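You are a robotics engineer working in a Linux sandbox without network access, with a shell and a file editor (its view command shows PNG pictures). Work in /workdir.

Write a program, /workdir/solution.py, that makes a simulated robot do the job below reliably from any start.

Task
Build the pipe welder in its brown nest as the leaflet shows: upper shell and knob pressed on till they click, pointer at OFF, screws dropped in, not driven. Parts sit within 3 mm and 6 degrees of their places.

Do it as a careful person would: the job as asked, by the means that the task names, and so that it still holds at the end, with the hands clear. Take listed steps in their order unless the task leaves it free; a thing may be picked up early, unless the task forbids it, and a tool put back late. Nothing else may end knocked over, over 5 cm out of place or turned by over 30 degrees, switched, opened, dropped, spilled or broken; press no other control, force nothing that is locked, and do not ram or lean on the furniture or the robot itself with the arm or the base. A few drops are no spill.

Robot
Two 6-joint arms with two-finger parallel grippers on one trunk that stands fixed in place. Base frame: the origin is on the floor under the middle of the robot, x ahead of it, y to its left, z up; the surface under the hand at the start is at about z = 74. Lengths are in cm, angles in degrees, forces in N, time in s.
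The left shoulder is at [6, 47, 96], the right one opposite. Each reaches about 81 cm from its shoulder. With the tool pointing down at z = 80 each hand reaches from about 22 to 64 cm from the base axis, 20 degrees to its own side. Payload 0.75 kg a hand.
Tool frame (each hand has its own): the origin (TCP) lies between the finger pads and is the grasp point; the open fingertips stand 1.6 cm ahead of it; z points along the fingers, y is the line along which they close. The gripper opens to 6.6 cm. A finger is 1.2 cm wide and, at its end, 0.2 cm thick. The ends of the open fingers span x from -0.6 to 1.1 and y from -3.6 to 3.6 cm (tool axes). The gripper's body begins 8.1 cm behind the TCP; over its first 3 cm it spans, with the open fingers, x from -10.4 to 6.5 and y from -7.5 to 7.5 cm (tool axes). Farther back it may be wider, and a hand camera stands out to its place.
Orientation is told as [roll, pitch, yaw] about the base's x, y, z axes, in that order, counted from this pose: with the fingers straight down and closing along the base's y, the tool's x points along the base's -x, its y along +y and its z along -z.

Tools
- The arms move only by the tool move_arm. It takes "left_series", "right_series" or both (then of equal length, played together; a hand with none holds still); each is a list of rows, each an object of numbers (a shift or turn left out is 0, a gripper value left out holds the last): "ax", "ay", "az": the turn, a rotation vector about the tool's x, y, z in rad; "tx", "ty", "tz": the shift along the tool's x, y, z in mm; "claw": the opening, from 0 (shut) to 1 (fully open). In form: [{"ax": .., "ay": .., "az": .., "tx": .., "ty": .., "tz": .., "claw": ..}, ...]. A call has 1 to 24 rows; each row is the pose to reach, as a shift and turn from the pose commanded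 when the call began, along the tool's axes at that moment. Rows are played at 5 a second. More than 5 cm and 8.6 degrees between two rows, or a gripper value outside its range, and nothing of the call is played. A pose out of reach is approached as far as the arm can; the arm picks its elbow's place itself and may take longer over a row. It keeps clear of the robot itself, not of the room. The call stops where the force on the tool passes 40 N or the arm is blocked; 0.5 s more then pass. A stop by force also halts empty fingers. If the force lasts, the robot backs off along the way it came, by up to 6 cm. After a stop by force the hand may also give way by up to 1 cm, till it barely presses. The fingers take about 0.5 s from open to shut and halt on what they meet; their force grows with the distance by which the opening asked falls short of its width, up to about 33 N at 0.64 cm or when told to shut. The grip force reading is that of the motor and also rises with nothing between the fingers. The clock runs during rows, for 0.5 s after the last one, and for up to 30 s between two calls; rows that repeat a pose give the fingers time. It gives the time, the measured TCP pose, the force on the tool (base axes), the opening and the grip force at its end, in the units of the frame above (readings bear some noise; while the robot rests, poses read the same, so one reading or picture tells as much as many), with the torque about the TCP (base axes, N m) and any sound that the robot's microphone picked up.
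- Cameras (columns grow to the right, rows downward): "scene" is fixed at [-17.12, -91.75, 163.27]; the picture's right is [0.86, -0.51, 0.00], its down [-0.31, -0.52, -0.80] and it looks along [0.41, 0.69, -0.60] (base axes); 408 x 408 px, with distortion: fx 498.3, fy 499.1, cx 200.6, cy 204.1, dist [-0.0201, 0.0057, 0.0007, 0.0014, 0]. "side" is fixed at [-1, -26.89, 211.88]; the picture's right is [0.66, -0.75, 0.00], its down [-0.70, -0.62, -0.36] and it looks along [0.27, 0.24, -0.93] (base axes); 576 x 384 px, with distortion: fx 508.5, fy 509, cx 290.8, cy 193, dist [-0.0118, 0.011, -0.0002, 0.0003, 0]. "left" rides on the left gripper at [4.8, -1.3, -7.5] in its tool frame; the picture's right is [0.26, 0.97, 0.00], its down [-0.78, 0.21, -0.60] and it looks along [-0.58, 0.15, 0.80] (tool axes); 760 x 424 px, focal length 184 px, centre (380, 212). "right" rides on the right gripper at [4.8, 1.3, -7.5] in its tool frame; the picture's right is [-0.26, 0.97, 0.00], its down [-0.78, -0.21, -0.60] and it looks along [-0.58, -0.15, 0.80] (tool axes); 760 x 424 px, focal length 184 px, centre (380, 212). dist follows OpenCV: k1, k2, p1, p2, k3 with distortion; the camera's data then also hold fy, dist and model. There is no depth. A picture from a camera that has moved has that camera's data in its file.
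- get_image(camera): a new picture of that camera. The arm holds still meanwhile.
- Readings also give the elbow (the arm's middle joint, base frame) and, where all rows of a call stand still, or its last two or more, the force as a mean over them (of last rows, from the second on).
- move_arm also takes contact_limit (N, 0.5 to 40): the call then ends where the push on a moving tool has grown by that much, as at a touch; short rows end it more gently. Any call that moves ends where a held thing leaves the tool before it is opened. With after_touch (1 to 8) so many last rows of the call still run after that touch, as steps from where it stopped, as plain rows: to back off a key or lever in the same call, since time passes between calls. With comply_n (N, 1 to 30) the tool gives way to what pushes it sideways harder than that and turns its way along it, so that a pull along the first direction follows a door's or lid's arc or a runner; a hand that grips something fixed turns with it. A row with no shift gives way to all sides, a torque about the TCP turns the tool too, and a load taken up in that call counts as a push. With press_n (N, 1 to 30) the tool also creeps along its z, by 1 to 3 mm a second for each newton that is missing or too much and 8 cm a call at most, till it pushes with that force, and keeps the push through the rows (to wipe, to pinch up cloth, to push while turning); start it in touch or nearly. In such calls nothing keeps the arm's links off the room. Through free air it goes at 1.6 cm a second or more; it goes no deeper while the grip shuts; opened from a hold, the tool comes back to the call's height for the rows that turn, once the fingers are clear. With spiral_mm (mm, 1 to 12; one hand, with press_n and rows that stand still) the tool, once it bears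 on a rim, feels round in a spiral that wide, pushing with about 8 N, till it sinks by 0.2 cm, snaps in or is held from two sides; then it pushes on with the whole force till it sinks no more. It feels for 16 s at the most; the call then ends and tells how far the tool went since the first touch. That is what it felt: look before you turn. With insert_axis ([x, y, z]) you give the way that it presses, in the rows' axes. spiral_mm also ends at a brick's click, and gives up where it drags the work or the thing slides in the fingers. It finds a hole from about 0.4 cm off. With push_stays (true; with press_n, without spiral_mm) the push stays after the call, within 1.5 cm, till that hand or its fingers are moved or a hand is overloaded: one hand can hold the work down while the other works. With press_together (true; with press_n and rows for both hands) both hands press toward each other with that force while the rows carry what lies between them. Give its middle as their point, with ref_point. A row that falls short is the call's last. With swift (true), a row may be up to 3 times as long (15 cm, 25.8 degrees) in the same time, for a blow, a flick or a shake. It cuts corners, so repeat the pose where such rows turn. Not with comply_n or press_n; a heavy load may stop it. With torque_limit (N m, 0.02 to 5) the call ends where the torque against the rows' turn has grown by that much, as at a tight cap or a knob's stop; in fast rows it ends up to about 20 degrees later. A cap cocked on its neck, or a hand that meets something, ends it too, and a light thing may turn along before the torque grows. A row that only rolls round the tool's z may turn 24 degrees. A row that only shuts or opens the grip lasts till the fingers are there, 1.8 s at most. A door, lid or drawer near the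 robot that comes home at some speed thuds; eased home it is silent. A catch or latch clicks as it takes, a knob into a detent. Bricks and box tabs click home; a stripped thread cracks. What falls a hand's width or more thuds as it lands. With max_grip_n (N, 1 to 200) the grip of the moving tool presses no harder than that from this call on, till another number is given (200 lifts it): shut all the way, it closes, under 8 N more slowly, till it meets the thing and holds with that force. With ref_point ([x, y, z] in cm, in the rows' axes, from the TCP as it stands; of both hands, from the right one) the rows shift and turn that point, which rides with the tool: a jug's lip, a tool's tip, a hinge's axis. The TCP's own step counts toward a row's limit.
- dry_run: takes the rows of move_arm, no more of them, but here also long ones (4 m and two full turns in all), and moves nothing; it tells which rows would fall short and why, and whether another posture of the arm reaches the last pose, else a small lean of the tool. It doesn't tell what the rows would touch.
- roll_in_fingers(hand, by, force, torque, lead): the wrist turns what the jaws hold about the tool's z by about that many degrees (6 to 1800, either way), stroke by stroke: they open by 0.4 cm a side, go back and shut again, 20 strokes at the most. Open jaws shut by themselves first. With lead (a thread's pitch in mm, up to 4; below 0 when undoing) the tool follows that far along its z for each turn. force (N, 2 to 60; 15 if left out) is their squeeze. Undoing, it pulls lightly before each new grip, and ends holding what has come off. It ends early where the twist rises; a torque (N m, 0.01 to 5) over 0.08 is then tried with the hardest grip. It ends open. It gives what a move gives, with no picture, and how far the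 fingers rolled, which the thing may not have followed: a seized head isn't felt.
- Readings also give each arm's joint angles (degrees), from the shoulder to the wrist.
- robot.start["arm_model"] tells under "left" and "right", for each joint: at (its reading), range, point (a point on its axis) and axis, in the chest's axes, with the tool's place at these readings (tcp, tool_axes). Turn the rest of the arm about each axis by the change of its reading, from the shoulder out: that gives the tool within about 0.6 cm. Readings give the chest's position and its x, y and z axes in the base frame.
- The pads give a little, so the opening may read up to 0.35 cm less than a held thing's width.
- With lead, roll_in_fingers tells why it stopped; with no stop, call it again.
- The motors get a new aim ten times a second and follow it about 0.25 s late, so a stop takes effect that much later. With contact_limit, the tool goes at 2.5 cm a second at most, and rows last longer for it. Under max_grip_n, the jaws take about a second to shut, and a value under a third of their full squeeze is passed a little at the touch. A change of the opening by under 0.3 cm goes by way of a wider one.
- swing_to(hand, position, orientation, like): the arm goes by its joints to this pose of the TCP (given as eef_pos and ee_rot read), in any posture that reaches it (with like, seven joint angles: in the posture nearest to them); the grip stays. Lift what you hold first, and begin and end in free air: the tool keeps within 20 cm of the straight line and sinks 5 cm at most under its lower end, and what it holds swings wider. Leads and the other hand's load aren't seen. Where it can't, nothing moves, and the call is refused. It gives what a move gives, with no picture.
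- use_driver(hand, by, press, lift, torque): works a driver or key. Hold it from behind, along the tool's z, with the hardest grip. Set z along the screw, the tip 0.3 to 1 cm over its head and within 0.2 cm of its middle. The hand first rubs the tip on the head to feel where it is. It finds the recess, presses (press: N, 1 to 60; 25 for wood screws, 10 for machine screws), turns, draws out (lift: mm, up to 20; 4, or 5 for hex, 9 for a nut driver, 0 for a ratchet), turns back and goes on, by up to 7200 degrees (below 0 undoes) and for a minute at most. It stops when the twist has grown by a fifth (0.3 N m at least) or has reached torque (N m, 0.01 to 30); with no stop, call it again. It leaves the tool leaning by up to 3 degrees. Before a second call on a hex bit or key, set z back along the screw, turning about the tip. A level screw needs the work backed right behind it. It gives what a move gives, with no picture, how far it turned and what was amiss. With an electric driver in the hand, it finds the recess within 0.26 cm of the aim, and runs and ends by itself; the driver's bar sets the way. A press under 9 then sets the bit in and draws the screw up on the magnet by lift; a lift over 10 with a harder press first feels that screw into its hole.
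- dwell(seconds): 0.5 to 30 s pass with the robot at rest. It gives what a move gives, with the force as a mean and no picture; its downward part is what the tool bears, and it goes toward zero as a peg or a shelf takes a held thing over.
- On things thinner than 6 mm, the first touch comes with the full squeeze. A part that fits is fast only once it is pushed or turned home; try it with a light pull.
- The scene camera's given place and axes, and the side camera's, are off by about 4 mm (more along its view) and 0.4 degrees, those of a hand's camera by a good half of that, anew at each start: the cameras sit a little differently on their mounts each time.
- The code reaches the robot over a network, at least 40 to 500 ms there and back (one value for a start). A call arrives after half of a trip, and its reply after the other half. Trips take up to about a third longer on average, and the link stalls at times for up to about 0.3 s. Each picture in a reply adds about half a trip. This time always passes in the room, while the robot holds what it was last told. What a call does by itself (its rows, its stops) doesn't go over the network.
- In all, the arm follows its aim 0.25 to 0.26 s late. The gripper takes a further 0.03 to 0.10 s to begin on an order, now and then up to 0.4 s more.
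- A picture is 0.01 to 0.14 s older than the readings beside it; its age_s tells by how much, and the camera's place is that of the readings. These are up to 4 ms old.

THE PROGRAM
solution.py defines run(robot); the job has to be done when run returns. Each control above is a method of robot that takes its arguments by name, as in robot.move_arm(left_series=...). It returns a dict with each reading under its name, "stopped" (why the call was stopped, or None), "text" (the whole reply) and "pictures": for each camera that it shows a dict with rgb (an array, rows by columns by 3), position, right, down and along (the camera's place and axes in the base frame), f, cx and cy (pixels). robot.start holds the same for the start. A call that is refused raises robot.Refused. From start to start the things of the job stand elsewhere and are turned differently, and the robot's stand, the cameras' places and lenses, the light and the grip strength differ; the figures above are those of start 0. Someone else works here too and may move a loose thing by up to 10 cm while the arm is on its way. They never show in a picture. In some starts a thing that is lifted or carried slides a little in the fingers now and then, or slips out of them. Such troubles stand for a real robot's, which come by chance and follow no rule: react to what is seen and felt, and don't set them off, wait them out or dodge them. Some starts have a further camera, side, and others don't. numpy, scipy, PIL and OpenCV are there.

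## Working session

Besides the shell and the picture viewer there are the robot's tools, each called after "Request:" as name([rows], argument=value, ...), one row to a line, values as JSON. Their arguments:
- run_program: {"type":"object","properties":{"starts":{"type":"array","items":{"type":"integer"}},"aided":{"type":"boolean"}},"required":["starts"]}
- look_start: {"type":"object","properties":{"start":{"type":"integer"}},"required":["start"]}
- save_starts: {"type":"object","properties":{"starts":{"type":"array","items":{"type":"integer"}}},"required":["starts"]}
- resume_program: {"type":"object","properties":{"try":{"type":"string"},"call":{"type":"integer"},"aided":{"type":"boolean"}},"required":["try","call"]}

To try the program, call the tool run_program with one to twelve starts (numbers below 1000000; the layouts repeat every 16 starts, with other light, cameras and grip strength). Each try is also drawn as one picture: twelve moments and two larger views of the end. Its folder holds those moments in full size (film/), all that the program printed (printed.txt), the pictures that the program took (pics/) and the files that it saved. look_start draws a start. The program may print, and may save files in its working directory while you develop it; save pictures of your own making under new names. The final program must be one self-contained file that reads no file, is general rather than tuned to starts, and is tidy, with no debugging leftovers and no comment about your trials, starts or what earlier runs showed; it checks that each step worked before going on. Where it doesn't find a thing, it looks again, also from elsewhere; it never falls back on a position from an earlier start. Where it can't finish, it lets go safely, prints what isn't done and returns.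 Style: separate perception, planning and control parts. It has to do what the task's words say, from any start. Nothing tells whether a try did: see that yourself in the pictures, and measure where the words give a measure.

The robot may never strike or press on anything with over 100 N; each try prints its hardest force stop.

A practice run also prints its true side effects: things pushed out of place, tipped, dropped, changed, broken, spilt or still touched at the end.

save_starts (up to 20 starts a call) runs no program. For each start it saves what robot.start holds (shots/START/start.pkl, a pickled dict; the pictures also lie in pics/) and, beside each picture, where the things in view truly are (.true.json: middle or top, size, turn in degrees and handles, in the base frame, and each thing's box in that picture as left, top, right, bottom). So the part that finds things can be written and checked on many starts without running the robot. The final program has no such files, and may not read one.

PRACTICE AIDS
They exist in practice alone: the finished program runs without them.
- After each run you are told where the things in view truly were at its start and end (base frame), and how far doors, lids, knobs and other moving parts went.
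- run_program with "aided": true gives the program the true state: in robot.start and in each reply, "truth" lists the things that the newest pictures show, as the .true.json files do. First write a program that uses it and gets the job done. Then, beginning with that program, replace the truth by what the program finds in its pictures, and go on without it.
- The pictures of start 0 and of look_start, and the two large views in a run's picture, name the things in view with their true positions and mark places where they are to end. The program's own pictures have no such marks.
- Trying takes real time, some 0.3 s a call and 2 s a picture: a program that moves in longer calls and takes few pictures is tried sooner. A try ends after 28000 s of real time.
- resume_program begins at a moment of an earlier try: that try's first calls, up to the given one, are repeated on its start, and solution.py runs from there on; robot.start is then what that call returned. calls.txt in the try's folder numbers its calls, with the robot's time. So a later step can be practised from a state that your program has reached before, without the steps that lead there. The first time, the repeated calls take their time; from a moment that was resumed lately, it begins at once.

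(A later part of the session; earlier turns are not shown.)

```bash
cd /workdir && wc -l src/*.py dev/*.py && cat src/a_geometry.py src/b_shapes.py
```

```text
   209 src/a_geometry.py
   219 src/b_shapes.py
   255 src/c_vision.py
    62 src/d_scene.py
   127 src/e_kinematics.py
    57 src/f_eye.py
   146 src/g_arm.py
   178 src/h_plan.py
     9 dev/an1.py
    19 dev/an2.py
    26 dev/an3.py
     8 dev/an4.py
    84 dev/base.py
    16 dev/crops.py
    40 dev/f_big.py
    33 dev/f_finger.py
    21 dev/f_fric.py
    34 dev/f_joint.py
    33 dev/f_kin.py
    32 dev/f_kin2.py
    28 dev/f_kin3.py
    34 dev/f_lower.py
    54 dev/f_small.py
    30 dev/f_station.py
    17 dev/f_station2.py
    27 dev/f_station3.py
    56 dev/fitter.py
   115 dev/lib.py
    49 dev/mosaic.py
     5 dev/o1.py
    21 dev/o2.py
    13 dev/s2.py
    16 dev/scanposes.py
    21 dev/sheet.py
     4 dev/t1.py
    14 dev/t_plan.py
  2112 total
"""Assembles the pipe welder in its nest, following the leaflet's thirteen steps.

Lengths are in cm and angles in degrees. Poses are 4 x 4 matrices. The file has five parts:
geometry, the shapes of the things, perception, arm control, and planning with the job itself.
"""
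import itertools

import cv2
import numpy as np
from scipy.spatial.transform import Rotation

cv2.setNumThreads(1)

# ======================================================================================
# Geometry
# ======================================================================================

UP = np.array([0.0, 0.0, 1.0])


def pose(position=(0, 0, 0), rotation=None):
    matrix = np.eye(4)
    matrix[:3, 3] = position
    if rotation is not None:
        matrix[:3, :3] = rotation
    return matrix


def spin(vector):
    """The rotation matrix of a rotation vector in radians."""
    return cv2.Rodrigues(np.asarray(vector, float))[0]


def spin_vector(rotation):
    """The rotation vector, in radians, of a rotation matrix."""
    return Rotation.from_matrix(rotation[:3, :3]).as_rotvec()


def turn(axis, degrees):
    """The pose that turns about the axis 'x', 'y' or 'z', or about a given direction."""
    direction = np.eye(3)["xyz".index(axis)] if isinstance(axis, str) else unit(axis)
    return pose(rotation=spin(direction * np.radians(degrees)))


def flat_pose(x, y, z, yaw=0.0):
    return pose((x, y, z)) @ turn("z", yaw)


def inverse(matrix):
    rotation = matrix[:3, :3].T
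    return pose(-rotation @ matrix[:3, 3], rotation)


def apply(matrix, points):
    return np.asarray(points, float) @ matrix[:3, :3].T + matrix[:3, 3]


def unit(vectors):
    vectors = np.asarray(vectors, float)
    return vectors / np.maximum(np.linalg.norm(vectors, axis=-1, keepdims=True), 1e-12)


def length(vector):
    return float(np.linalg.norm(vector))


def nearest_rotation(matrix):
    left, _, right = np.linalg.svd(matrix)
    return left @ right


def angle_between(first, second):
    """The angle of the turn from one pose to another."""
    cosine = (np.trace(first[:3, :3].T @ second[:3, :3]) - 1) / 2
    return float(np.degrees(np.arccos(np.clip(cosine, -1, 1))))


def yaw_of(matrix):
    return float(np.degrees(np.arctan2(matrix[1, 0] - matrix[0, 1], matrix[0, 0] + matrix[1, 1])))


def lean_of(matrix):
    """The angle between a pose's z axis and the vertical."""
    return float(np.degrees(np.arccos(np.clip(matrix[2, 2], -1, 1))))


def wrap(degrees, period=360.0):
    return (degrees + period / 2) % period - period / 2


def nudged(matrix, step):
    """A pose shifted by step[:3] and turned about its own origin by step[3:] (outer axes)."""
    return pose(matrix[:3, 3] + step[:3], spin(step[3:]) @ matrix[:3, :3])


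def difference(first, second):
    """The step that nudges the first pose into the second."""
    return np.r_[second[:3, 3] - first[:3, 3], spin_vector(second[:3, :3] @ first[:3, :3].T)]


def shifted(matrix, shift):
    return pose(matrix[:3, 3] + shift, matrix[:3, :3])


def blend(first, second, share):
    return nudged(first, difference(first, second) * share)


def circle(x, y, radius, count=16):
    angles = np.arange(count) * 2 * np.pi / count
    return np.c_[x + radius * np.cos(angles), y + radius * np.sin(angles)]


def rectangle(x0, x1, y0, y1, corner=0.0):
    if not corner:
        return np.array([[x0, y0], [x1, y0], [x1, y1], [x0, y1]], float)
    centres = rectangle(x0 + corner, x1 - corner, y0 + corner, y1 - corner)
    angles = np.radians(180 + 90 * np.arange(4)[:, None] + np.linspace(0, 90, 4))
    return (centres[:, None] + corner * np.stack([np.cos(angles), np.sin(angles)], -1)).reshape(-1, 2)


def cross2(a, b):
    return a[..., 0] * b[..., 1] - a[..., 1] * b[..., 0]


def inset(outline, distance):
    """A counter-clockwise outline moved inward by a distance."""
    ahead = unit(np.roll(outline, -1, 0) - outline)[:, ::-1] * [-1, 1]
    behind = np.roll(ahead, 1, 0)
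    return outline + distance * (ahead + behind) / (1 + np.sum(ahead * behind, 1))[:, None]


def convex_pieces(outline):
    """Splits a counter-clockwise outline into triangles and convex quadrilaterals (as indices)."""
    left = list(range(len(outline)))
    pieces = []
    while len(left) > 2:
        for size, first in itertools.product((4, 3), range(len(left))):
            ear = [left[(first + k) % len(left)] for k in range(min(size, len(left)))]
            corners = outline[ear]
            sides = np.roll(corners, -1, 0) - corners
            others = outline[[k for k in left if k not in ear]]
            if (cross2(sides, np.roll(sides, -1, 0)) > -1e-9).all() and \
                    not (cross2(sides, others[:, None] - corners) > -1e-9).all(1).any():
                break
        pieces.append(ear + ear[-1:] * (4 - len(ear)))
        left = [k for k in left if k not in ear[1:-1]]
    return pieces


class Solid:
    """Coloured flat faces, and the lines on them that may show as edges in a picture."""

    def __init__(self, faces, colours, lines):
        self.faces = np.asarray(faces, float).reshape(-1, 4, 3)
        self.colours = np.broadcast_to(np.asarray(colours, float), (len(self.faces), 3))
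        self.lines = np.asarray(lines, float).reshape(-1, 2, 3)
        self.normals = unit(np.cross(self.faces[:, 2] - self.faces[:, 0], self.faces[:, 3] - self.faces[:, 1]))

    def __add__(self, other):
        return join([self, other])

    def moved(self, matrix):
        return Solid(apply(matrix, self.faces), self.colours, apply(matrix, self.lines))

    def at(self, x=0.0, y=0.0, z=0.0):
        return self.moved(pose((x, y, z)))

    def corners(self):
        return self.faces.reshape(-1, 3)


def join(solids):
    return Solid(np.concatenate([s.faces for s in solids]), np.concatenate([s.colours for s in solids]),
                 np.concatenate([s.lines for s in solids]))


def loft(layers, colour, caps=True):
    """The solid through a stack of (outline, height) layers, listed from its foot up its outside."""
    rings = np.array([np.c_[outline, np.broadcast_to(z, len(outline))] for outline, z in layers])
    ahead = np.roll(rings, -1, 1)
    faces = [np.stack([rings[:-1], ahead[:-1], ahead[1:], rings[1:]], 2).reshape(-1, 4, 3)]
    lines = [np.stack([rings, ahead], 2).reshape(-1, 2, 3), np.stack([rings[:-1], rings[1:]], 2).reshape(-1, 2, 3)]
    if caps:
        pieces = np.array(convex_pieces(rings[-1, :, :2]))
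        faces += [rings[-1][pieces], rings[0][pieces[:, ::-1]]]
    return Solid(np.concatenate(faces), colour, np.concatenate(lines))


def prism(outline, z0, z1, colour):
    return loft([(outline, z0), (outline, z1)], colour)


def block(x0, x1, y0, y1, z0, z1, colour, corner=0.0):
    return prism(rectangle(x0, x1, y0, y1, corner), z0, z1, colour)


def lathe(profile, colour, count=16):
    """The round solid with a profile of (radius, height) points."""
    return loft([(circle(0, 0, radius, count), z) for radius, z in profile], colour)


def fence(outer, inner, z0, z1, colour):
    return loft([(outer, z0), (outer, z1), (inner, z1), (inner, z0)], colour, caps=False)


def decal(outline, z, colour):
    ring = np.c_[outline, np.full(len(outline), z + 0.004)]
    return Solid(ring[np.array(convex_pieces(outline))], colour, np.stack([ring, np.roll(ring, -1, 0)], 1))
# ======================================================================================
# Shapes: the fingers, the work station and the parts
# ======================================================================================

BLACK, DARK, WHITE, GREY = (35, 35, 37), (52, 50, 52), (235, 235, 232), (185, 186, 184)
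BROWN, BENCH, STEEL = (165, 102, 72), (135, 168, 142), (200, 200, 200)
YELLOW, RED, GREEN = (235, 195, 35), (195, 35, 45), (35, 150, 70)
ORANGE, BLUE, BRASS = (220, 110, 30), (45, 90, 170), (190, 155, 65)

TIP_Z = 1.6
TIP_X = 0.35
FINGER_SIDE = np.array([
    (-0.13, 1.585, 0.2), (-2.66, -5.35, 2.3), (-2.6, -7.05, 2.73), (1.87, -7.05, 2.73), (1.92, -5.92, 2.69),
    (2.384, -5.675, 2.69), (2.663, -5.291, 2.69), (2.73, -4.82, 2.69), (2.567, -4.374, 2.69), (2.15, -3.93, 2.6),
    (1.86, -3.53, 2.48), (0.84, 1.605, 0.2)])


def fingers(gap):
    """Both fingers in the tool's frame. They taper, so that their tips stand closest together."""
    side, outer = FINGER_SIDE[:, :2], gap / 2 + FINGER_SIDE[:, 2]
    inner = gap / 2 + 0.102 * (TIP_Z - side[:, 1])
    pair = loft([(side, -outer), (side, -inner)], BLACK) + loft([(side, inner), (side, outer)], BLACK)
    return pair.moved(turn("x", 90))


BENCH_Z = 74.0
NEST = (-17.5, 17.5, -7.5, 7.5, 1.0)
RACK = (-10.5, 10.5, 11.7, 15.32, 0.4)
TRAY = (21.0, 40.0, 0.5, 17.52, 0.6)
REST = (-40.0, -21.0, 0.5, 7.52, 0.6)
PINS = [(3.41, 5.97), (9.81, 4.95), (11.01, 0.51), (5.98, -3.2), (0.76, -3.2), (3.5, -5.92)]


def plate(bounds, colour, screw_colour):
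    x0, x1, y0, y1, top = bounds
    edge = rectangle(x0, x1, y0, y1)
    layers = [(0.14, 0), (0.042, 0.042), (0, 0.14), (0, top - 0.14), (0.042, top - 0.042), (0.14, top)]
    heads = [decal(circle(x, y, 0.4, 10), top + 0.05, screw_colour)
             for x in (x0 + 0.8, x1 - 0.8) for y in (y0 + 0.8, y1 - 0.8)]
    return join([loft([(inset(edge, depth), z) for depth, z in layers], colour)] + heads)


def station_shape():
    """The fixed plates. Their frame lies on the bench under the nest: x along it, y toward the rack."""
    pin = lathe([(0.4, 1.0), (0.4, 1.78), (0.23, 2.11)], GREY, 10)
    holder = lathe([(0.6, 0.6), (0.6, 1.5)], (205, 205, 202), 12)
    return join([plate(NEST, BROWN, STEEL), plate(RACK, BROWN, STEEL), plate(REST, BROWN, STEEL),
                 plate(TRAY, (215, 215, 212), (130, 130, 130)),
                 decal(rectangle(-4.52, -0.98, 0.79, 4.83), 1.07, WHITE),
                 block(-12.5, -10.5, 1.61, 4.0, 1.0, 2.05, WHITE),
                 block(-8.25, 8.25, 12.82, 14.23, 0.4, 1.68, BROWN),
                 block(34.75, 35.25, 12.44, 15.96, 0.6, 1.36, (170, 170, 170))]
                + [pin.at(x, y) for x, y in PINS] + [holder.at(x, 3.5) for x in (23.6, 28.2)])


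STATION = station_shape()
BENCH_TOP = decal(rectangle(-70, 43, -30, 50), -0.01, BENCH)
LEAFLET_ROOM = join([block(-28, 20, 19.0 + 0.34 * z, 42, z, z + 2, WHITE) for z in range(0, 27, 2)])

SHELL_EDGE = np.array([(-7.04, 5.55), (-7.04, -4.62), (-6.64, -5.39), (-2.78, -5.51), (-2.65, -0.56), (-2.1, 0.45),
                       (-1.24, 0.98), (6.29, 0.97), (6.94, 1.25), (6.97, 3.66), (5.82, 4.42), (-1.8, 4.55),
                       (-2.64, 5.47)])
NOTCHES = {0: (1, 4.11, 1.51), 8: (1, 1.69, 3.28), 10: (0, 4.15, 2.56)}
SCREW_HOLES = [(-4.73, 4.91), (-5.16, 0.17), (-6.23, -4.82), (-3.37, -4.95), (5.225, 3.45)]
SHELL_HEIGHT, FLOOR = 1.9, 0.25


def shell_wall(layers, notch_z):
    """A shell's wall through (inset, height) layers; its notches reach from the rim to notch_z."""
    points, notched = [], []
    for number, (start, end) in enumerate(zip(SHELL_EDGE, np.roll(SHELL_EDGE, -1, 0))):
        points.append(start)
        notched.append([False])
        if number in NOTCHES:
            axis, *marks = NOTCHES[number]
            points += [start + (end - start) * (mark - start[axis]) / (end[axis] - start[axis]) for mark in marks]
            notched += [[False, True], [True, False]]
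    repeats, cut = [len(marks) for marks in notched], np.concatenate(notched)
    return loft([(np.repeat(inset(np.array(points), depth), repeats, 0), np.where(cut & rim, notch_z, z))
                 for depth, z, rim in layers], YELLOW, caps=False)


def lower_shell_shape():
    top, hole = 1.89, (70, 45, 15)
    wall = shell_wall([(0.83, 0, False), (0.25, 0.25, False), (0, 0.83, False), (0, top, True), (0.24, top, True),
                       (0.24, 0.83, False), (0.42, 0.42, False), (0.83, FLOOR, False)], 1.2)
    boss = lathe([(0.365, FLOOR), (0.365, 1.86)], YELLOW, 12) + decal(circle(0, 0, 0.085, 6), 1.86, hole)
    sockets = [join([lathe([(0.485, FLOOR), (0.485, 0.79)], YELLOW), decal(circle(0, 0, 0.485), 0.79, colour),
                     decal(circle(0, 0, 0.3, 12), 0.794, YELLOW), decal(circle(0, 0, 0.24, 12), 0.798, hole)]
                    ).at(-3.92, y) for y, colour in ((2.15, RED), (3.48, GREEN))]
    pockets = [fence(rectangle(*box), inset(rectangle(*box), 0.14), FLOOR, z, YELLOW) for box, z in (
        ((-6.13, -3.78, -3.95, -0.6), 1.09), ((-1.62, 0.34, 1.42, 3.98), 1.0), ((0.62, 1.78, 1.62, 3.78), 1.0))]
    ribs = [block(2.46, 4.24, 3.34, 3.64, FLOOR, 1.2, YELLOW), block(5.84, 6.14, 1.6, 3.39, FLOOR, 1.2, YELLOW)]
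    post = prism(np.array([(-0.395, -1.84), (0.395, -1.84), (0.395, -1.1), (0.14, -1.1), (0.14, -1.63),
                           (-0.14, -1.63), (-0.14, -1.1), (-0.395, -1.1)]), FLOOR, 1.49, YELLOW)
    posts = [post.moved(flat_pose(-5.98, 2.81, 0, yaw)) for yaw in (0, 180)]
    return join([wall, decal(inset(SHELL_EDGE, 0.83), FLOOR - 0.004, YELLOW)] + sockets + pockets + ribs + posts
                + [boss.at(x, y) for x, y in SCREW_HOLES])


def upper_shell_shape():
    top, radius, hole = 1.93, 0.79, (60, 35, 12)
    rounding = [(inset(SHELL_EDGE, radius * (1 - np.cos(angle))), top - radius * (1 - np.sin(angle)))
                for angle in np.radians([0, 30, 60, 90])]
    return join([shell_wall([(0, 0, True), (0, top - radius, False)], 0.62), loft(rounding, YELLOW, caps=False),
                 decal(inset(SHELL_EDGE, radius), top - 0.004, YELLOW),
                 decal(rectangle(-0.72, 3.86, 1.05, 2.63), top + 0.01, (70, 68, 70)),
                 decal(circle(-4.955, -2.78, 0.37, 12), top, hole)]
                + [decal(circle(*SCREW_HOLES[number], 0.185, 10), top, hole) for number in (1, 4)])


def heater_shape():
    half = [(1.6, 2.59), (-3.22, 2.59), (-8.0, 1.29), (-8.49, 0.69)]
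    flange = prism(rectangle(-3.48, -0.05, -2.68, 2.68, 0.44), 6.48, 7.53, DARK).moved(turn("y", 90))
    return join([prism(np.array(half + [(x, -y) for x, y in half[::-1]]), 1.0, 2.56, STEEL), flange,
                 block(1.6, 6.48, -2.69, 2.69, 0, 3.48, (95, 130, 160)),
                 block(7.17, 7.84, -1.59, 1.59, 3.36, 3.51, STEEL),
                 block(7.53, 8.28, -1.2, 1.2, 1.1, 2.6, DARK), block(8.28, 8.53, -1.66, 1.66, 0.6, 2.99, DARK)]
                + [decal(circle(x, 0, 0.453, 12), 2.56, (70, 70, 65)) for x in (-7.31, -4.11, -0.72)]
                + [decal(rectangle(x - 0.076, x + 0.076, -1.48, 1.48), 3.48, (50, 55, 60)) for x in (4.1, 5.1, 6.1)])


def thermostat_shape():
    return join([block(-0.99, 0.99, -1.48, 1.48, 0, 0.26, STEEL), block(-0.95, 0.95, -1.43, 0.25, 0.26, 1.45, STEEL),
                 lathe([(0.3, 1.45), (0.3, 4.03), (0.2, 4.2)], BRASS, 12).at(0, -0.49),
                 lathe([(0.51, 0.26), (0.51, 1.39)], WHITE, 12).at(0, 0.915)]
                + [block(-0.92, 0.92, 0.66, 1.17, z - 0.04, z, (200, 125, 75)) for z in (0.68, 1.08)])


def necked_shape(back):
    """The body, neck and flange that the rocker switch and the mains inlet share."""
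    return join([block(0, 0.85, -0.94, 0.94, 0, 1.29, DARK), block(0.85, 1.25, -0.757, 0.757, 0, 1.29, DARK),
                 block(1.25, 1.48, -1.036, 1.036, 0, 1.5, DARK)]).at(back)


def inlet_shape():
    rings = [decal(circle(-0.7, y, radius, 12), 0.75 + 0.004 * layer, colour).moved(turn("y", 90))
             for y in (-0.404, 0.404)
             for layer, (radius, colour) in enumerate([(0.358, (130, 130, 130)), (0.248, DARK), (0.117, BRASS)])]
    return join([necked_shape(-0.73)] + rings)


def indicator_shape(colour):
    return lathe([(0.12, 0), (0.21, 0.17), (0.21, 0.55), (0.333, 0.55), (0.333, 0.73), (0.21, 0.73), (0.21, 2.72),
                  (0.12, 2.89)], colour, 12)


SHAPES = {
    "lower shell": lower_shell_shape(),
    "red indicator": indicator_shape(RED),
    "green indicator": indicator_shape(GREEN),
    "lamp keeper": join([block(-0.6, 0.6, -1.3, 1.3, 0, 1.19, DARK, 0.21)]
                        + [decal(circle(0, y, 0.267, 12), 1.19, (12, 12, 12)) for y in (-0.67, 0.67)]),
    "mica shield": block(-0.094, 0.094, -1.58, 1.58, 0, 2.79, (185, 160, 100)),
    "dial thermostat": thermostat_shape(),
    "shaft bush": fence(circle(0, 0, 0.7, 20), circle(0, 0, 0.335, 20), 0, 1.19, ORANGE),
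    "terminal block": join([block(-0.786, 0.786, -1.09, 1.09, 0, 1.98, WHITE)]
                           + [decal(circle(x, y, 0.234, 10), 1.98, BRASS) for x in (-0.4, 0.4) for y in (-0.55, 0.55)]),
    "blue capacitor": block(-0.38, 0.38, -0.88, 0.88, 0, 1.96, BLUE)
    + decal(rectangle(-0.2, 0.2, -0.61, 0.61), 1.96, (35, 52, 110)),
    "rocker switch": necked_shape(-0.9) + block(0.58, 0.92, -0.74, 0.74, 0.05, 1.24, (205, 55, 50)),
    "mains inlet": inlet_shape(),
    "heater unit": heater_shape(),
    "upper shell": upper_shell_shape(),
    "pointer knob": join([lathe([(1.3, 0), (1.3, 0.86), (1.22, 1.0)], DARK, 24),
                          block(-1.125, 1.125, -0.282, 0.282, 1.0, 1.6, DARK),
                          decal(rectangle(0.22, 1.1, -0.108, 0.108), 1.6, WHITE)]),
    "screw": lathe([(0.15, 0), (0.15, 2.5), (0.275, 2.5), (0.275, 2.62), (0.17, 2.72)], STEEL, 10),
}


class Kind:
    """What the leaflet says of a part, and how it can be held.

    seat: its place in the lower shell's frame. entry: the height over the seat at which it begins to go in.
    turns: how many turns about its axis look alike. grips: the fingertips' middle, the direction in which
    they close (a yaw) and the width between them. home: its stand in the station's frame, if it has one.
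    """

    def __init__(self, shape, seat, entry, turns, grips, home=None):
        self.shape, self.seat, self.entry = SHAPES[shape], flat_pose(*seat), entry
        self.turns, self.grips = turns, grips
        self.home = None if home is None else flat_pose(*home)
        self.low, self.high = self.shape.corners().min(0), self.shape.corners().max(0)
        self.middle = (self.low + self.high) / 2
        self.radius = length(self.high - self.low) / 2

    def alike(self):
        return [turn("z", 360 * k / self.turns) for k in range(self.turns)]


ROUND = 24
SHELL_IN_NEST = flat_pose(8.245, 0.0, 1.0)
STEM_GRIP = [((0, 0, 1.85), 0, 0.42)]
KINDS = {
    "lower shell": Kind("lower shell", (0, 0, 0), 1.1, 1,
                        [((-0.2, 2.74, 1.0), 90, 3.55), ((-4.86, -1.6, 1.0), 0, 4.37)]),
    "red indicator": Kind("red indicator", (-3.92, 2.15, FLOOR), 0.55, ROUND, STEM_GRIP, (28.2, 3.5, 0.8)),
    "green indicator": Kind("green indicator", (-3.92, 3.48, FLOOR), 0.55, ROUND, STEM_GRIP, (23.6, 3.5, 0.8)),
    "lamp keeper": Kind("lamp keeper", (-3.92, 2.815, 0.98), 2.16, 2, [((0, 0, 0.45), 0, 1.2)]),
    "mica shield": Kind("mica shield", (-5.98, 2.81, FLOOR), 1.24, 2, [((0, 0, 1.9), 0, 0.19)], (35.0, 14.2, 0.6)),
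    "dial thermostat": Kind("dial thermostat", (-4.955, -2.275, FLOOR), 0.84, 1, [((0, -0.59, 0.95), 0, 1.9)]),
    "shaft bush": Kind("shaft bush", (-4.955, -2.765, 1.7), 2.75, ROUND, [((0, 0, 0.45), 0, 1.4)]),
    "terminal block": Kind("terminal block", (-0.64, 2.7, FLOOR), 0.75, 2,
                           [((0, 0, 1.05), 0, 1.58), ((0, 0, 1.5), 90, 2.18)]),
    "blue capacitor": Kind("blue capacitor", (1.2, 2.7, FLOOR), 0.75, 2,
                           [((0, 0, 1.3), 90, 1.76), ((0, 0, 1.45), 0, 0.76)]),
    "rocker switch": Kind("rocker switch", (3.355, 4.195, 1.2, 89), 0.7, 1,
                          [((-0.45, 0, 0.8), 90, 1.88), ((-0.15, 0, 0.8), 0, 1.82)]),
    "mains inlet": Kind("mains inlet", (6.515, 2.485, 1.2), 0.7, 1, [((0.01, 0, 0.6), 0, 1.48), ((-0.3, 0, 0.8), 90, 1.88)]),
    "heater unit": Kind("heater unit", (-15.035, 2.81, 0.07), 1.3, 1, [((3.0, 0, 1.7), 90, 5.38)]),
    "upper shell": Kind("upper shell", (0, 0, 1.89), 1.2, 1,
                        [((-0.3, 2.74, 0.45), 90, 3.55), ((-4.86, -1.6, 0.45), 0, 4.37)]),
    "pointer knob": Kind("pointer knob", (-4.955, -2.775, 3.85), 0.6, 1, [((0, 0, 1.1), 90, 0.56)]
                         + [((0, 0, 0.35), yaw, 2.6) for yaw in (0, 45, 90, 135)]),
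}
KINDS.update({"screw %d" % (number + 1): Kind("screw", hole + (1.86,), 1.96, ROUND, [((0, 0, 2.0), 0, 0.55)],
                                              (3.5 * (number - 2), 13.52, 0.4))
              for number, hole in enumerate(SCREW_HOLES)})
```

```bash
cd /workdir && cat src/c_vision.py src/d_scene.py
```

```text
# ======================================================================================
# Perception: pictures, and fitting shapes to them
# ======================================================================================


class View:
    """A picture and the pose of its camera (x to the right, y down, z along the view)."""

    def __init__(self, picture, camera=None):
        self.rgb = picture["rgb"]
        self.focal = np.array([picture["f"], picture.get("fy", picture["f"])], float)
        self.centre = np.array([picture["cx"], picture["cy"]], float) - PIXEL_ORIGIN
        axes = nearest_rotation(np.array([picture["right"], picture["down"], picture["along"]]).T)
        self.camera = pose(picture["position"], axes) if camera is None else camera
        self.size = np.array(self.rgb.shape[1::-1])
        self.hidden = np.zeros(self.rgb.shape[:2], np.uint8)
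        self.gain = np.ones(3)
        self._smooth = None

    @property
    def eye(self):
        return self.camera[:3, 3]

    def local(self, points):
        return (np.asarray(points, float) - self.eye) @ self.camera[:3, :3]

    def project(self, points):
        local = self.local(points)
        return local[..., :2] / np.maximum(local[..., 2:], 0.3) * self.focal + self.centre

    def rays(self, pixels):
        """Directions through pixels, scaled to unit depth."""
        flat = (np.asarray(pixels, float) - self.centre) / self.focal
        return flat @ self.camera[:3, :2].T + self.camera[:3, 2]

    def cover(self, solid, margin):
        """Hides the pixels that a solid takes up, and a margin of pixels round them."""
        mask = np.zeros_like(self.hidden)
        for face in np.clip(self.project(solid.faces), -4000, 4000):
            cv2.fillConvexPoly(mask, np.rint(face * 8).astype(np.int32), 1, cv2.LINE_8, 3)
        self.hidden = self.hidden | cv2.dilate(mask, np.ones((2 * margin + 1, 2 * margin + 1), np.uint8))

    def on_level(self, pixels, z):
        rays = self.rays(pixels)
        return self.eye + rays * ((z - self.eye[2]) / np.minimum(rays[..., 2], -1e-3))[..., None]

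    def usable(self, pixels, margin=2):
        """Which pixels lie in the picture and aren't covered by the fingers."""
        inside = ((pixels >= margin) & (pixels <= self.size - 1 - margin)).all(-1)
        whole = np.clip(np.rint(pixels), 0, self.size - 1).astype(int)
        return inside & (self.hidden[whole[..., 1], whole[..., 0]] == 0)

    def colours(self, pixels):
        if self._smooth is None:
            self._smooth = cv2.GaussianBlur(self.rgb.astype(np.float32), (0, 0), 0.6)
        flat = pixels.reshape(-1, 2).astype(np.float32)
        padded = np.zeros((-(-max(len(flat), 1) // 256) * 256, 2), np.float32)
        padded[:len(flat)] = flat
        found = cv2.remap(self._smooth, padded.reshape(-1, 256, 2), None, cv2.INTER_LINEAR,
                          borderMode=cv2.BORDER_REPLICATE)
        return found.reshape(-1, 3)[:len(flat)].reshape(pixels.shape[:-1] + (3,)) / self.gain


PIXEL_ORIGIN = 0.5


def cast(solid, eye, rays):
    """For each ray from the eye, the first face of a solid that it meets (or -1) and how far along."""
    corners = solid.faces - eye
    levels = np.einsum("fk,fk->f", corners[:, 0], solid.normals)
    front = np.flatnonzero(levels < -1e-9)
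    faces, depths = np.full(len(rays), -1), np.full(len(rays), np.inf)
    if not len(front) or not len(rays):
        return faces, depths
    corners = corners[front]
    walls = np.cross(np.roll(corners, -1, 1), corners).astype(np.float32)
    rays32 = rays.astype(np.float32)
    inside = rays32 @ walls[:, 0].T >= 0
    for side in (1, 2, 3):
        inside &= rays32 @ walls[:, side].T >= 0
    ray, face = np.nonzero(inside)
    face = front[face]
    depth = levels[face] / np.minimum(np.einsum("nk,nk->n", rays[ray], solid.normals[face]), -1e-9)
    order = np.argsort(-depth)
    faces[ray[order]], depths[ray[order]] = face[order], depth[order]
    return faces, depths


def shaded(solid, faces):
    """The colours of faces as lit from above."""
    return solid.colours[faces] * (0.55 + 0.45 * solid.normals[faces, 2:])


def sample_lines(view, lines, spacing):
    """Evenly spaced points on the lines in a picture: each one's line, its share of that, and its normal."""
    local = view.local(lines)
    low, high = -view.centre / view.focal, (view.size - view.centre) / view.focal
    margins = np.concatenate([local[..., :2] - low * local[..., 2:], high * local[..., 2:] - local[..., :2],
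                              local[..., 2:] - 1.0], 2)
    crossings = margins[:, 0] / (margins[:, 0] - margins[:, 1] + 1e-12)
    shares = np.c_[np.where(margins[:, 0] < 0, crossings, 0).max(1), np.where(margins[:, 1] < 0, crossings, 1).min(1)]
    seen = (shares[:, 1] > shares[:, 0]) & (margins.max(1) > 0).all(1)
    ends = lines[:, :1] + (lines[:, 1:] - lines[:, :1]) * np.clip(shares, 0, 1)[..., None]
    pixels, depths = view.project(ends), view.local(ends)[..., 2]
    spans = np.linalg.norm(pixels[:, 1] - pixels[:, 0], axis=1) * seen / spacing
    marks = np.r_[0, np.cumsum(spans)]
    stops = np.arange(0.5, marks[-1])
    line = np.searchsorted(marks, stops) - 1
    edge = 0.1 / (1 + spans[line])
    along = np.clip((stops - marks[line]) / spans[line], edge, 1 - edge)
    along = along * depths[line, 0] / (along * depths[line, 0] + (1 - along) * depths[line, 1])
    normals = unit(pixels[line, 1] - pixels[line, 0])[:, ::-1] * [1, -1]
    return line, shares[line, 0] + along * (shares[line, 1] - shares[line, 0]), normals


class Outline:
    """Points on the edges of a solid that show in a view, with the contrast expected across each."""

    def __init__(self, view, solid, place, others=None, spacing=3.0):
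        lines = apply(place, solid.lines)
        line, share, normals = sample_lines(view, lines, spacing)
        points = lines[line, 0] + (lines[line, 1] - lines[line, 0]) * share[:, None]
        pixels = view.project(points)
        keep = view.usable(pixels)
        line, share, normals, points, pixels = line[keep], share[keep], normals[keep], points[keep], pixels[keep]

        world = solid.moved(place) if others is None else solid.moved(place) + others
        sides = pixels + np.array([-0.03, 0.03])[:, None, None] * normals
        faces, depths = (a.reshape(2, -1) for a in cast(world, view.eye, view.rays(sides.reshape(-1, 2))))
        depth = view.local(points)[:, 2]
        own = (faces >= 0) & (faces < len(solid.faces)) & (np.abs(depths - depth) < 0.06 + 0.002 * depth)
        depths = np.minimum(depths, 1e3)
        step = np.abs(depths[0] - depths[1]) > 0.12
        crease = np.einsum("nk,nk->n", *world.normals[faces]) < 0.8
        painted = np.abs(world.colours[faces[0]] - world.colours[faces[1]]).max(1) > 1
        keep = own.any(0) & (depths.min(0) > depth - 0.06 - 0.002 * depth) & (step | crease | painted)
        shades = shaded(world, faces) * np.where(step & ~painted & (depths > depths[::-1]), 0.8, 1.0)[..., None]

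        self.line, self.share = line[keep], share[keep]
        self.points = apply(inverse(place), points[keep])
        self.normals = normals[keep]
        self.shades = shades[:, keep]
        self.open = faces[:, keep] < 0
        self.rim = ((faces < 0) | (faces >= len(solid.faces))).any(0)[keep]
        self.painted = painted[keep]

    def __len__(self):
        return len(self.points)

    def slopes(self, view, place, offsets):
        """How strongly the picture changes as expected across each point, at offsets along its normal."""
        pixels = view.project(apply(place, self.points))
        along = self.normals[:, ::-1] * [1, -1]
        grid = pixels[:, None] + self.normals[:, None] * np.r_[offsets[0] - 0.5, offsets + 0.5][:, None]
        profile = sum(view.colours(grid + k * along[:, None]) for k in (-1, 0, 1)) / 3
        change = np.diff(profile, axis=1)
        contrast = self.shades[1] - self.shades[0]
        known = ~self.open.any(0) & (np.linalg.norm(contrast, axis=1) > 8)
        directed = np.einsum("nok,nk->no", change, unit(contrast))
        plain = np.linalg.norm(change, axis=2)
        slopes = np.where(known[:, None], np.maximum(directed, 0.3 * plain), plain)
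        usable = view.usable(grid, 0)
        return pixels, slopes * (usable[:, 1:] & usable[:, :-1])

    def matches(self, view, place, reach):
        """Up to three edges in the picture near each point: their places along its normal, and strengths."""
        offsets = np.arange(-reach - 1.0, reach + 1.5)
        pixels, slopes = self.slopes(view, place, offsets)
        before, middle, after = slopes[:, :-2], slopes[:, 1:-1], slopes[:, 2:]
        peaks = np.where((middle >= before) & (middle > after) & (before > 0) & (after > 0), middle, 0)
        finer = offsets[1:-1] + 0.5 * (after - before) / np.maximum(2 * middle - before - after, 1e-6)
        best = np.argsort(-peaks, axis=1)[:, :3]
        strengths = np.take_along_axis(peaks, best, 1)
        places = np.clip(np.take_along_axis(finer, best, 1), -reach - 1, reach + 1)
        return np.einsum("nk,nk->n", pixels, self.normals)[:, None] + places, strengths


def pick_matches(levels, places, strengths, tolerance):
    """For each point, the miss to its likeliest edge and the weight that this deserves."""
    misses = places - levels[:, None]
    worth = strengths ** 2 / (strengths ** 2 + WEAK_EDGE ** 2)
    worth = worth * np.sqrt(strengths / np.maximum(strengths.max(1, keepdims=True), 1e-6))
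    weights = worth / (1 + (misses / tolerance) ** 2) ** 2
    best = weights.argmax(1)[:, None]
    return np.take_along_axis(misses, best, 1)[:, 0], np.take_along_axis(weights, best, 1)[:, 0]


WEAK_EDGE = 7.0
EDGE_NOISE = 2.5


def level_gradients(view, points, normals, pivot):
    """How the pixels of points move along their normals when their body is nudged about a pivot."""
    local = view.local(points)
    scaled = normals * view.focal / local[:, 2:]
    by_shift = np.c_[scaled, -np.einsum("nk,nk->n", scaled, local[:, :2] / local[:, 2:])] @ view.camera[:3, :3].T
    return np.c_[by_shift, np.cross(points - pivot, by_shift)]


def belief(shift, turning, axes=None):
    """The information matrix of a pose known to within a shift and a turn (one value or three each)."""
    spreads = np.r_[np.broadcast_to(shift, 3), np.radians(np.broadcast_to(turning, 3))]
    frame = np.kron(np.eye(2), np.eye(3) if axes is None else axes[:3, :3])
    return frame @ np.diag(spreads ** -2.0) @ frame.T


def carried(information, lever):
    """The information about a nudge, restated for a pivot that lies a lever away from the old one."""
    carry = np.eye(6)
    carry[:3, 3:] = np.cross(np.eye(3), lever)
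    return carry.T @ information @ carry


class Fit:
    """A solid's pose as fitted to a view. support is the share of its edges that the picture bears out."""

    def __init__(self, view, solid, start, prior, others=None, reaches=(5, 3, 2), spacing=3.0, expected=None):
        expected = start if expected is None else expected
        self.place, self.information, self.support, self.count = start, prior, 0.0, 0
        for number, reach in enumerate(reaches):
            if number == 0 or reaches[number - 1] > 3:
                self.outline = outline = Outline(view, solid, self.place, others, spacing)
            if len(outline) < 6:
                return
            places, strengths = outline.matches(view, self.place, reach)
            for tolerance in np.geomspace(reach, max(0.8, reach / 3), 5):
                points = apply(self.place, outline.points)
                levels = np.einsum("nk,nk->n", view.project(points), outline.normals)
                misses, weights = pick_matches(levels, places, strengths, tolerance)
                gradients = level_gradients(view, points, outline.normals, self.place[:3, 3])
                weighted = gradients.T * weights / EDGE_NOISE ** 2
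                self.information = weighted @ gradients + prior
                pull = weighted @ misses + prior @ difference(self.place, expected)
                self.place = nudged(self.place, np.linalg.solve(self.information, pull))
        self.misses, self.weights = misses, weights
        self.support, self.count = float(weights.mean()), len(outline)


def slide(view, solid, place, reach, others=None, spacing=4.0):
    """Shifts a pose across the view, by up to reach pixels, to where its edges match the picture best."""
    outline = Outline(view, solid, place, others, spacing)
    if len(outline) < 6:
        return place, 0.0
    span = int(reach * 1.42) + 2
    _, slopes = outline.slopes(view, place, np.arange(-span, span + 0.5))
    worth = slopes ** 2 / (slopes ** 2 + (2 * WEAK_EDGE) ** 2)
    worth = cv2.blur(cv2.dilate(worth.astype(np.float32), np.ones((1, 3))), (3, 1))
    steps = np.arange(-reach, reach + 0.5, 1.5)
    shifts = np.stack(np.meshgrid(steps, steps), -1).reshape(-1, 2)
    columns = np.rint(outline.normals @ shifts.T).astype(int) + span
    scores = np.take_along_axis(worth, columns, 1).mean(0)
    middle = apply(place, outline.points).mean(0)
    pixel = view.project(middle)
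    old, new = unit(view.rays(np.array([pixel, pixel + shifts[scores.argmax()]])))
    return shifted(place, (new - old) * length(middle - view.eye)), float(scores.max())


class Relief:
    """The height of everything on the bench, on a grid in the station's frame."""

    CELL = 0.1
    CORNER = np.array([-62.0, -32.0])
    SIZE = (1240, 760)

    def __init__(self, station, solids):
        self.to_station = inverse(station)
        self.heights = np.zeros(self.SIZE[::-1], np.float32)
        faces = apply(self.to_station, np.concatenate([solid.faces for solid in solids]))
        tops = faces[..., 2].max(1)
        cells = np.rint((faces[..., :2] - self.CORNER) / self.CELL * 8).astype(np.int32)
        for face in np.argsort(tops):
            cv2.fillConvexPoly(self.heights, cells[face], float(tops[face]), cv2.LINE_8, 3)
        self._grown = {}

    def height(self, points, margin):
        """The greatest height within a margin round each point, and the points' own heights."""
        if margin not in self._grown:
            size = 2 * int(round(margin / self.CELL)) + 1
            disc = cv2.getStructuringElement(cv2.MORPH_ELLIPSE if margin < 1 else cv2.MORPH_RECT, (size, size))
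            self._grown[margin] = cv2.dilate(self.heights, disc)
        local = apply(self.to_station, points)
        cells = np.clip(np.rint((local[:, :2] - self.CORNER) / self.CELL).astype(int), 0, np.array(self.SIZE) - 1)
        return self._grown[margin][cells[:, 1], cells[:, 0]], local[:, 2]

    def room(self, points, margin):
        """How far some points could sink before one of them met something."""
        below, own = self.height(points, margin)
        return float((own - below).min())


class Scene:
    """Where the station and the parts are, as far as that is known."""

    def __init__(self, station):
        self.station = station
        self.places = {name: station @ kind.home for name, kind in KINDS.items() if kind.home is not None}
        self.seated = []

    def shell(self):
        return self.places["lower shell"] if self.seated else self.station @ SHELL_IN_NEST

    def seat(self, name):
        return (self.station @ SHELL_IN_NEST if name == "lower shell" else self.shell()) @ KINDS[name].seat

    def middle(self, name):
        return apply(self.places[name], KINDS[name].middle)

    def solids(self, without=(), near=None, radius=12.0):
        return [KINDS[name].shape.moved(place) for name, place in self.places.items() if name not in without
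                and (near is None or length(self.middle(name) - near) < radius + KINDS[name].radius)]

    def backdrop(self, without=(), near=None, radius=6.0):
        """What may stand before or behind a part."""
        return join([(BENCH_TOP + STATION).moved(self.station)] + self.solids(without, near, radius))

    def relief(self, without=()):
        return Relief(self.station, [(STATION + LEAFLET_ROOM).moved(self.station)] + self.solids(without))
```

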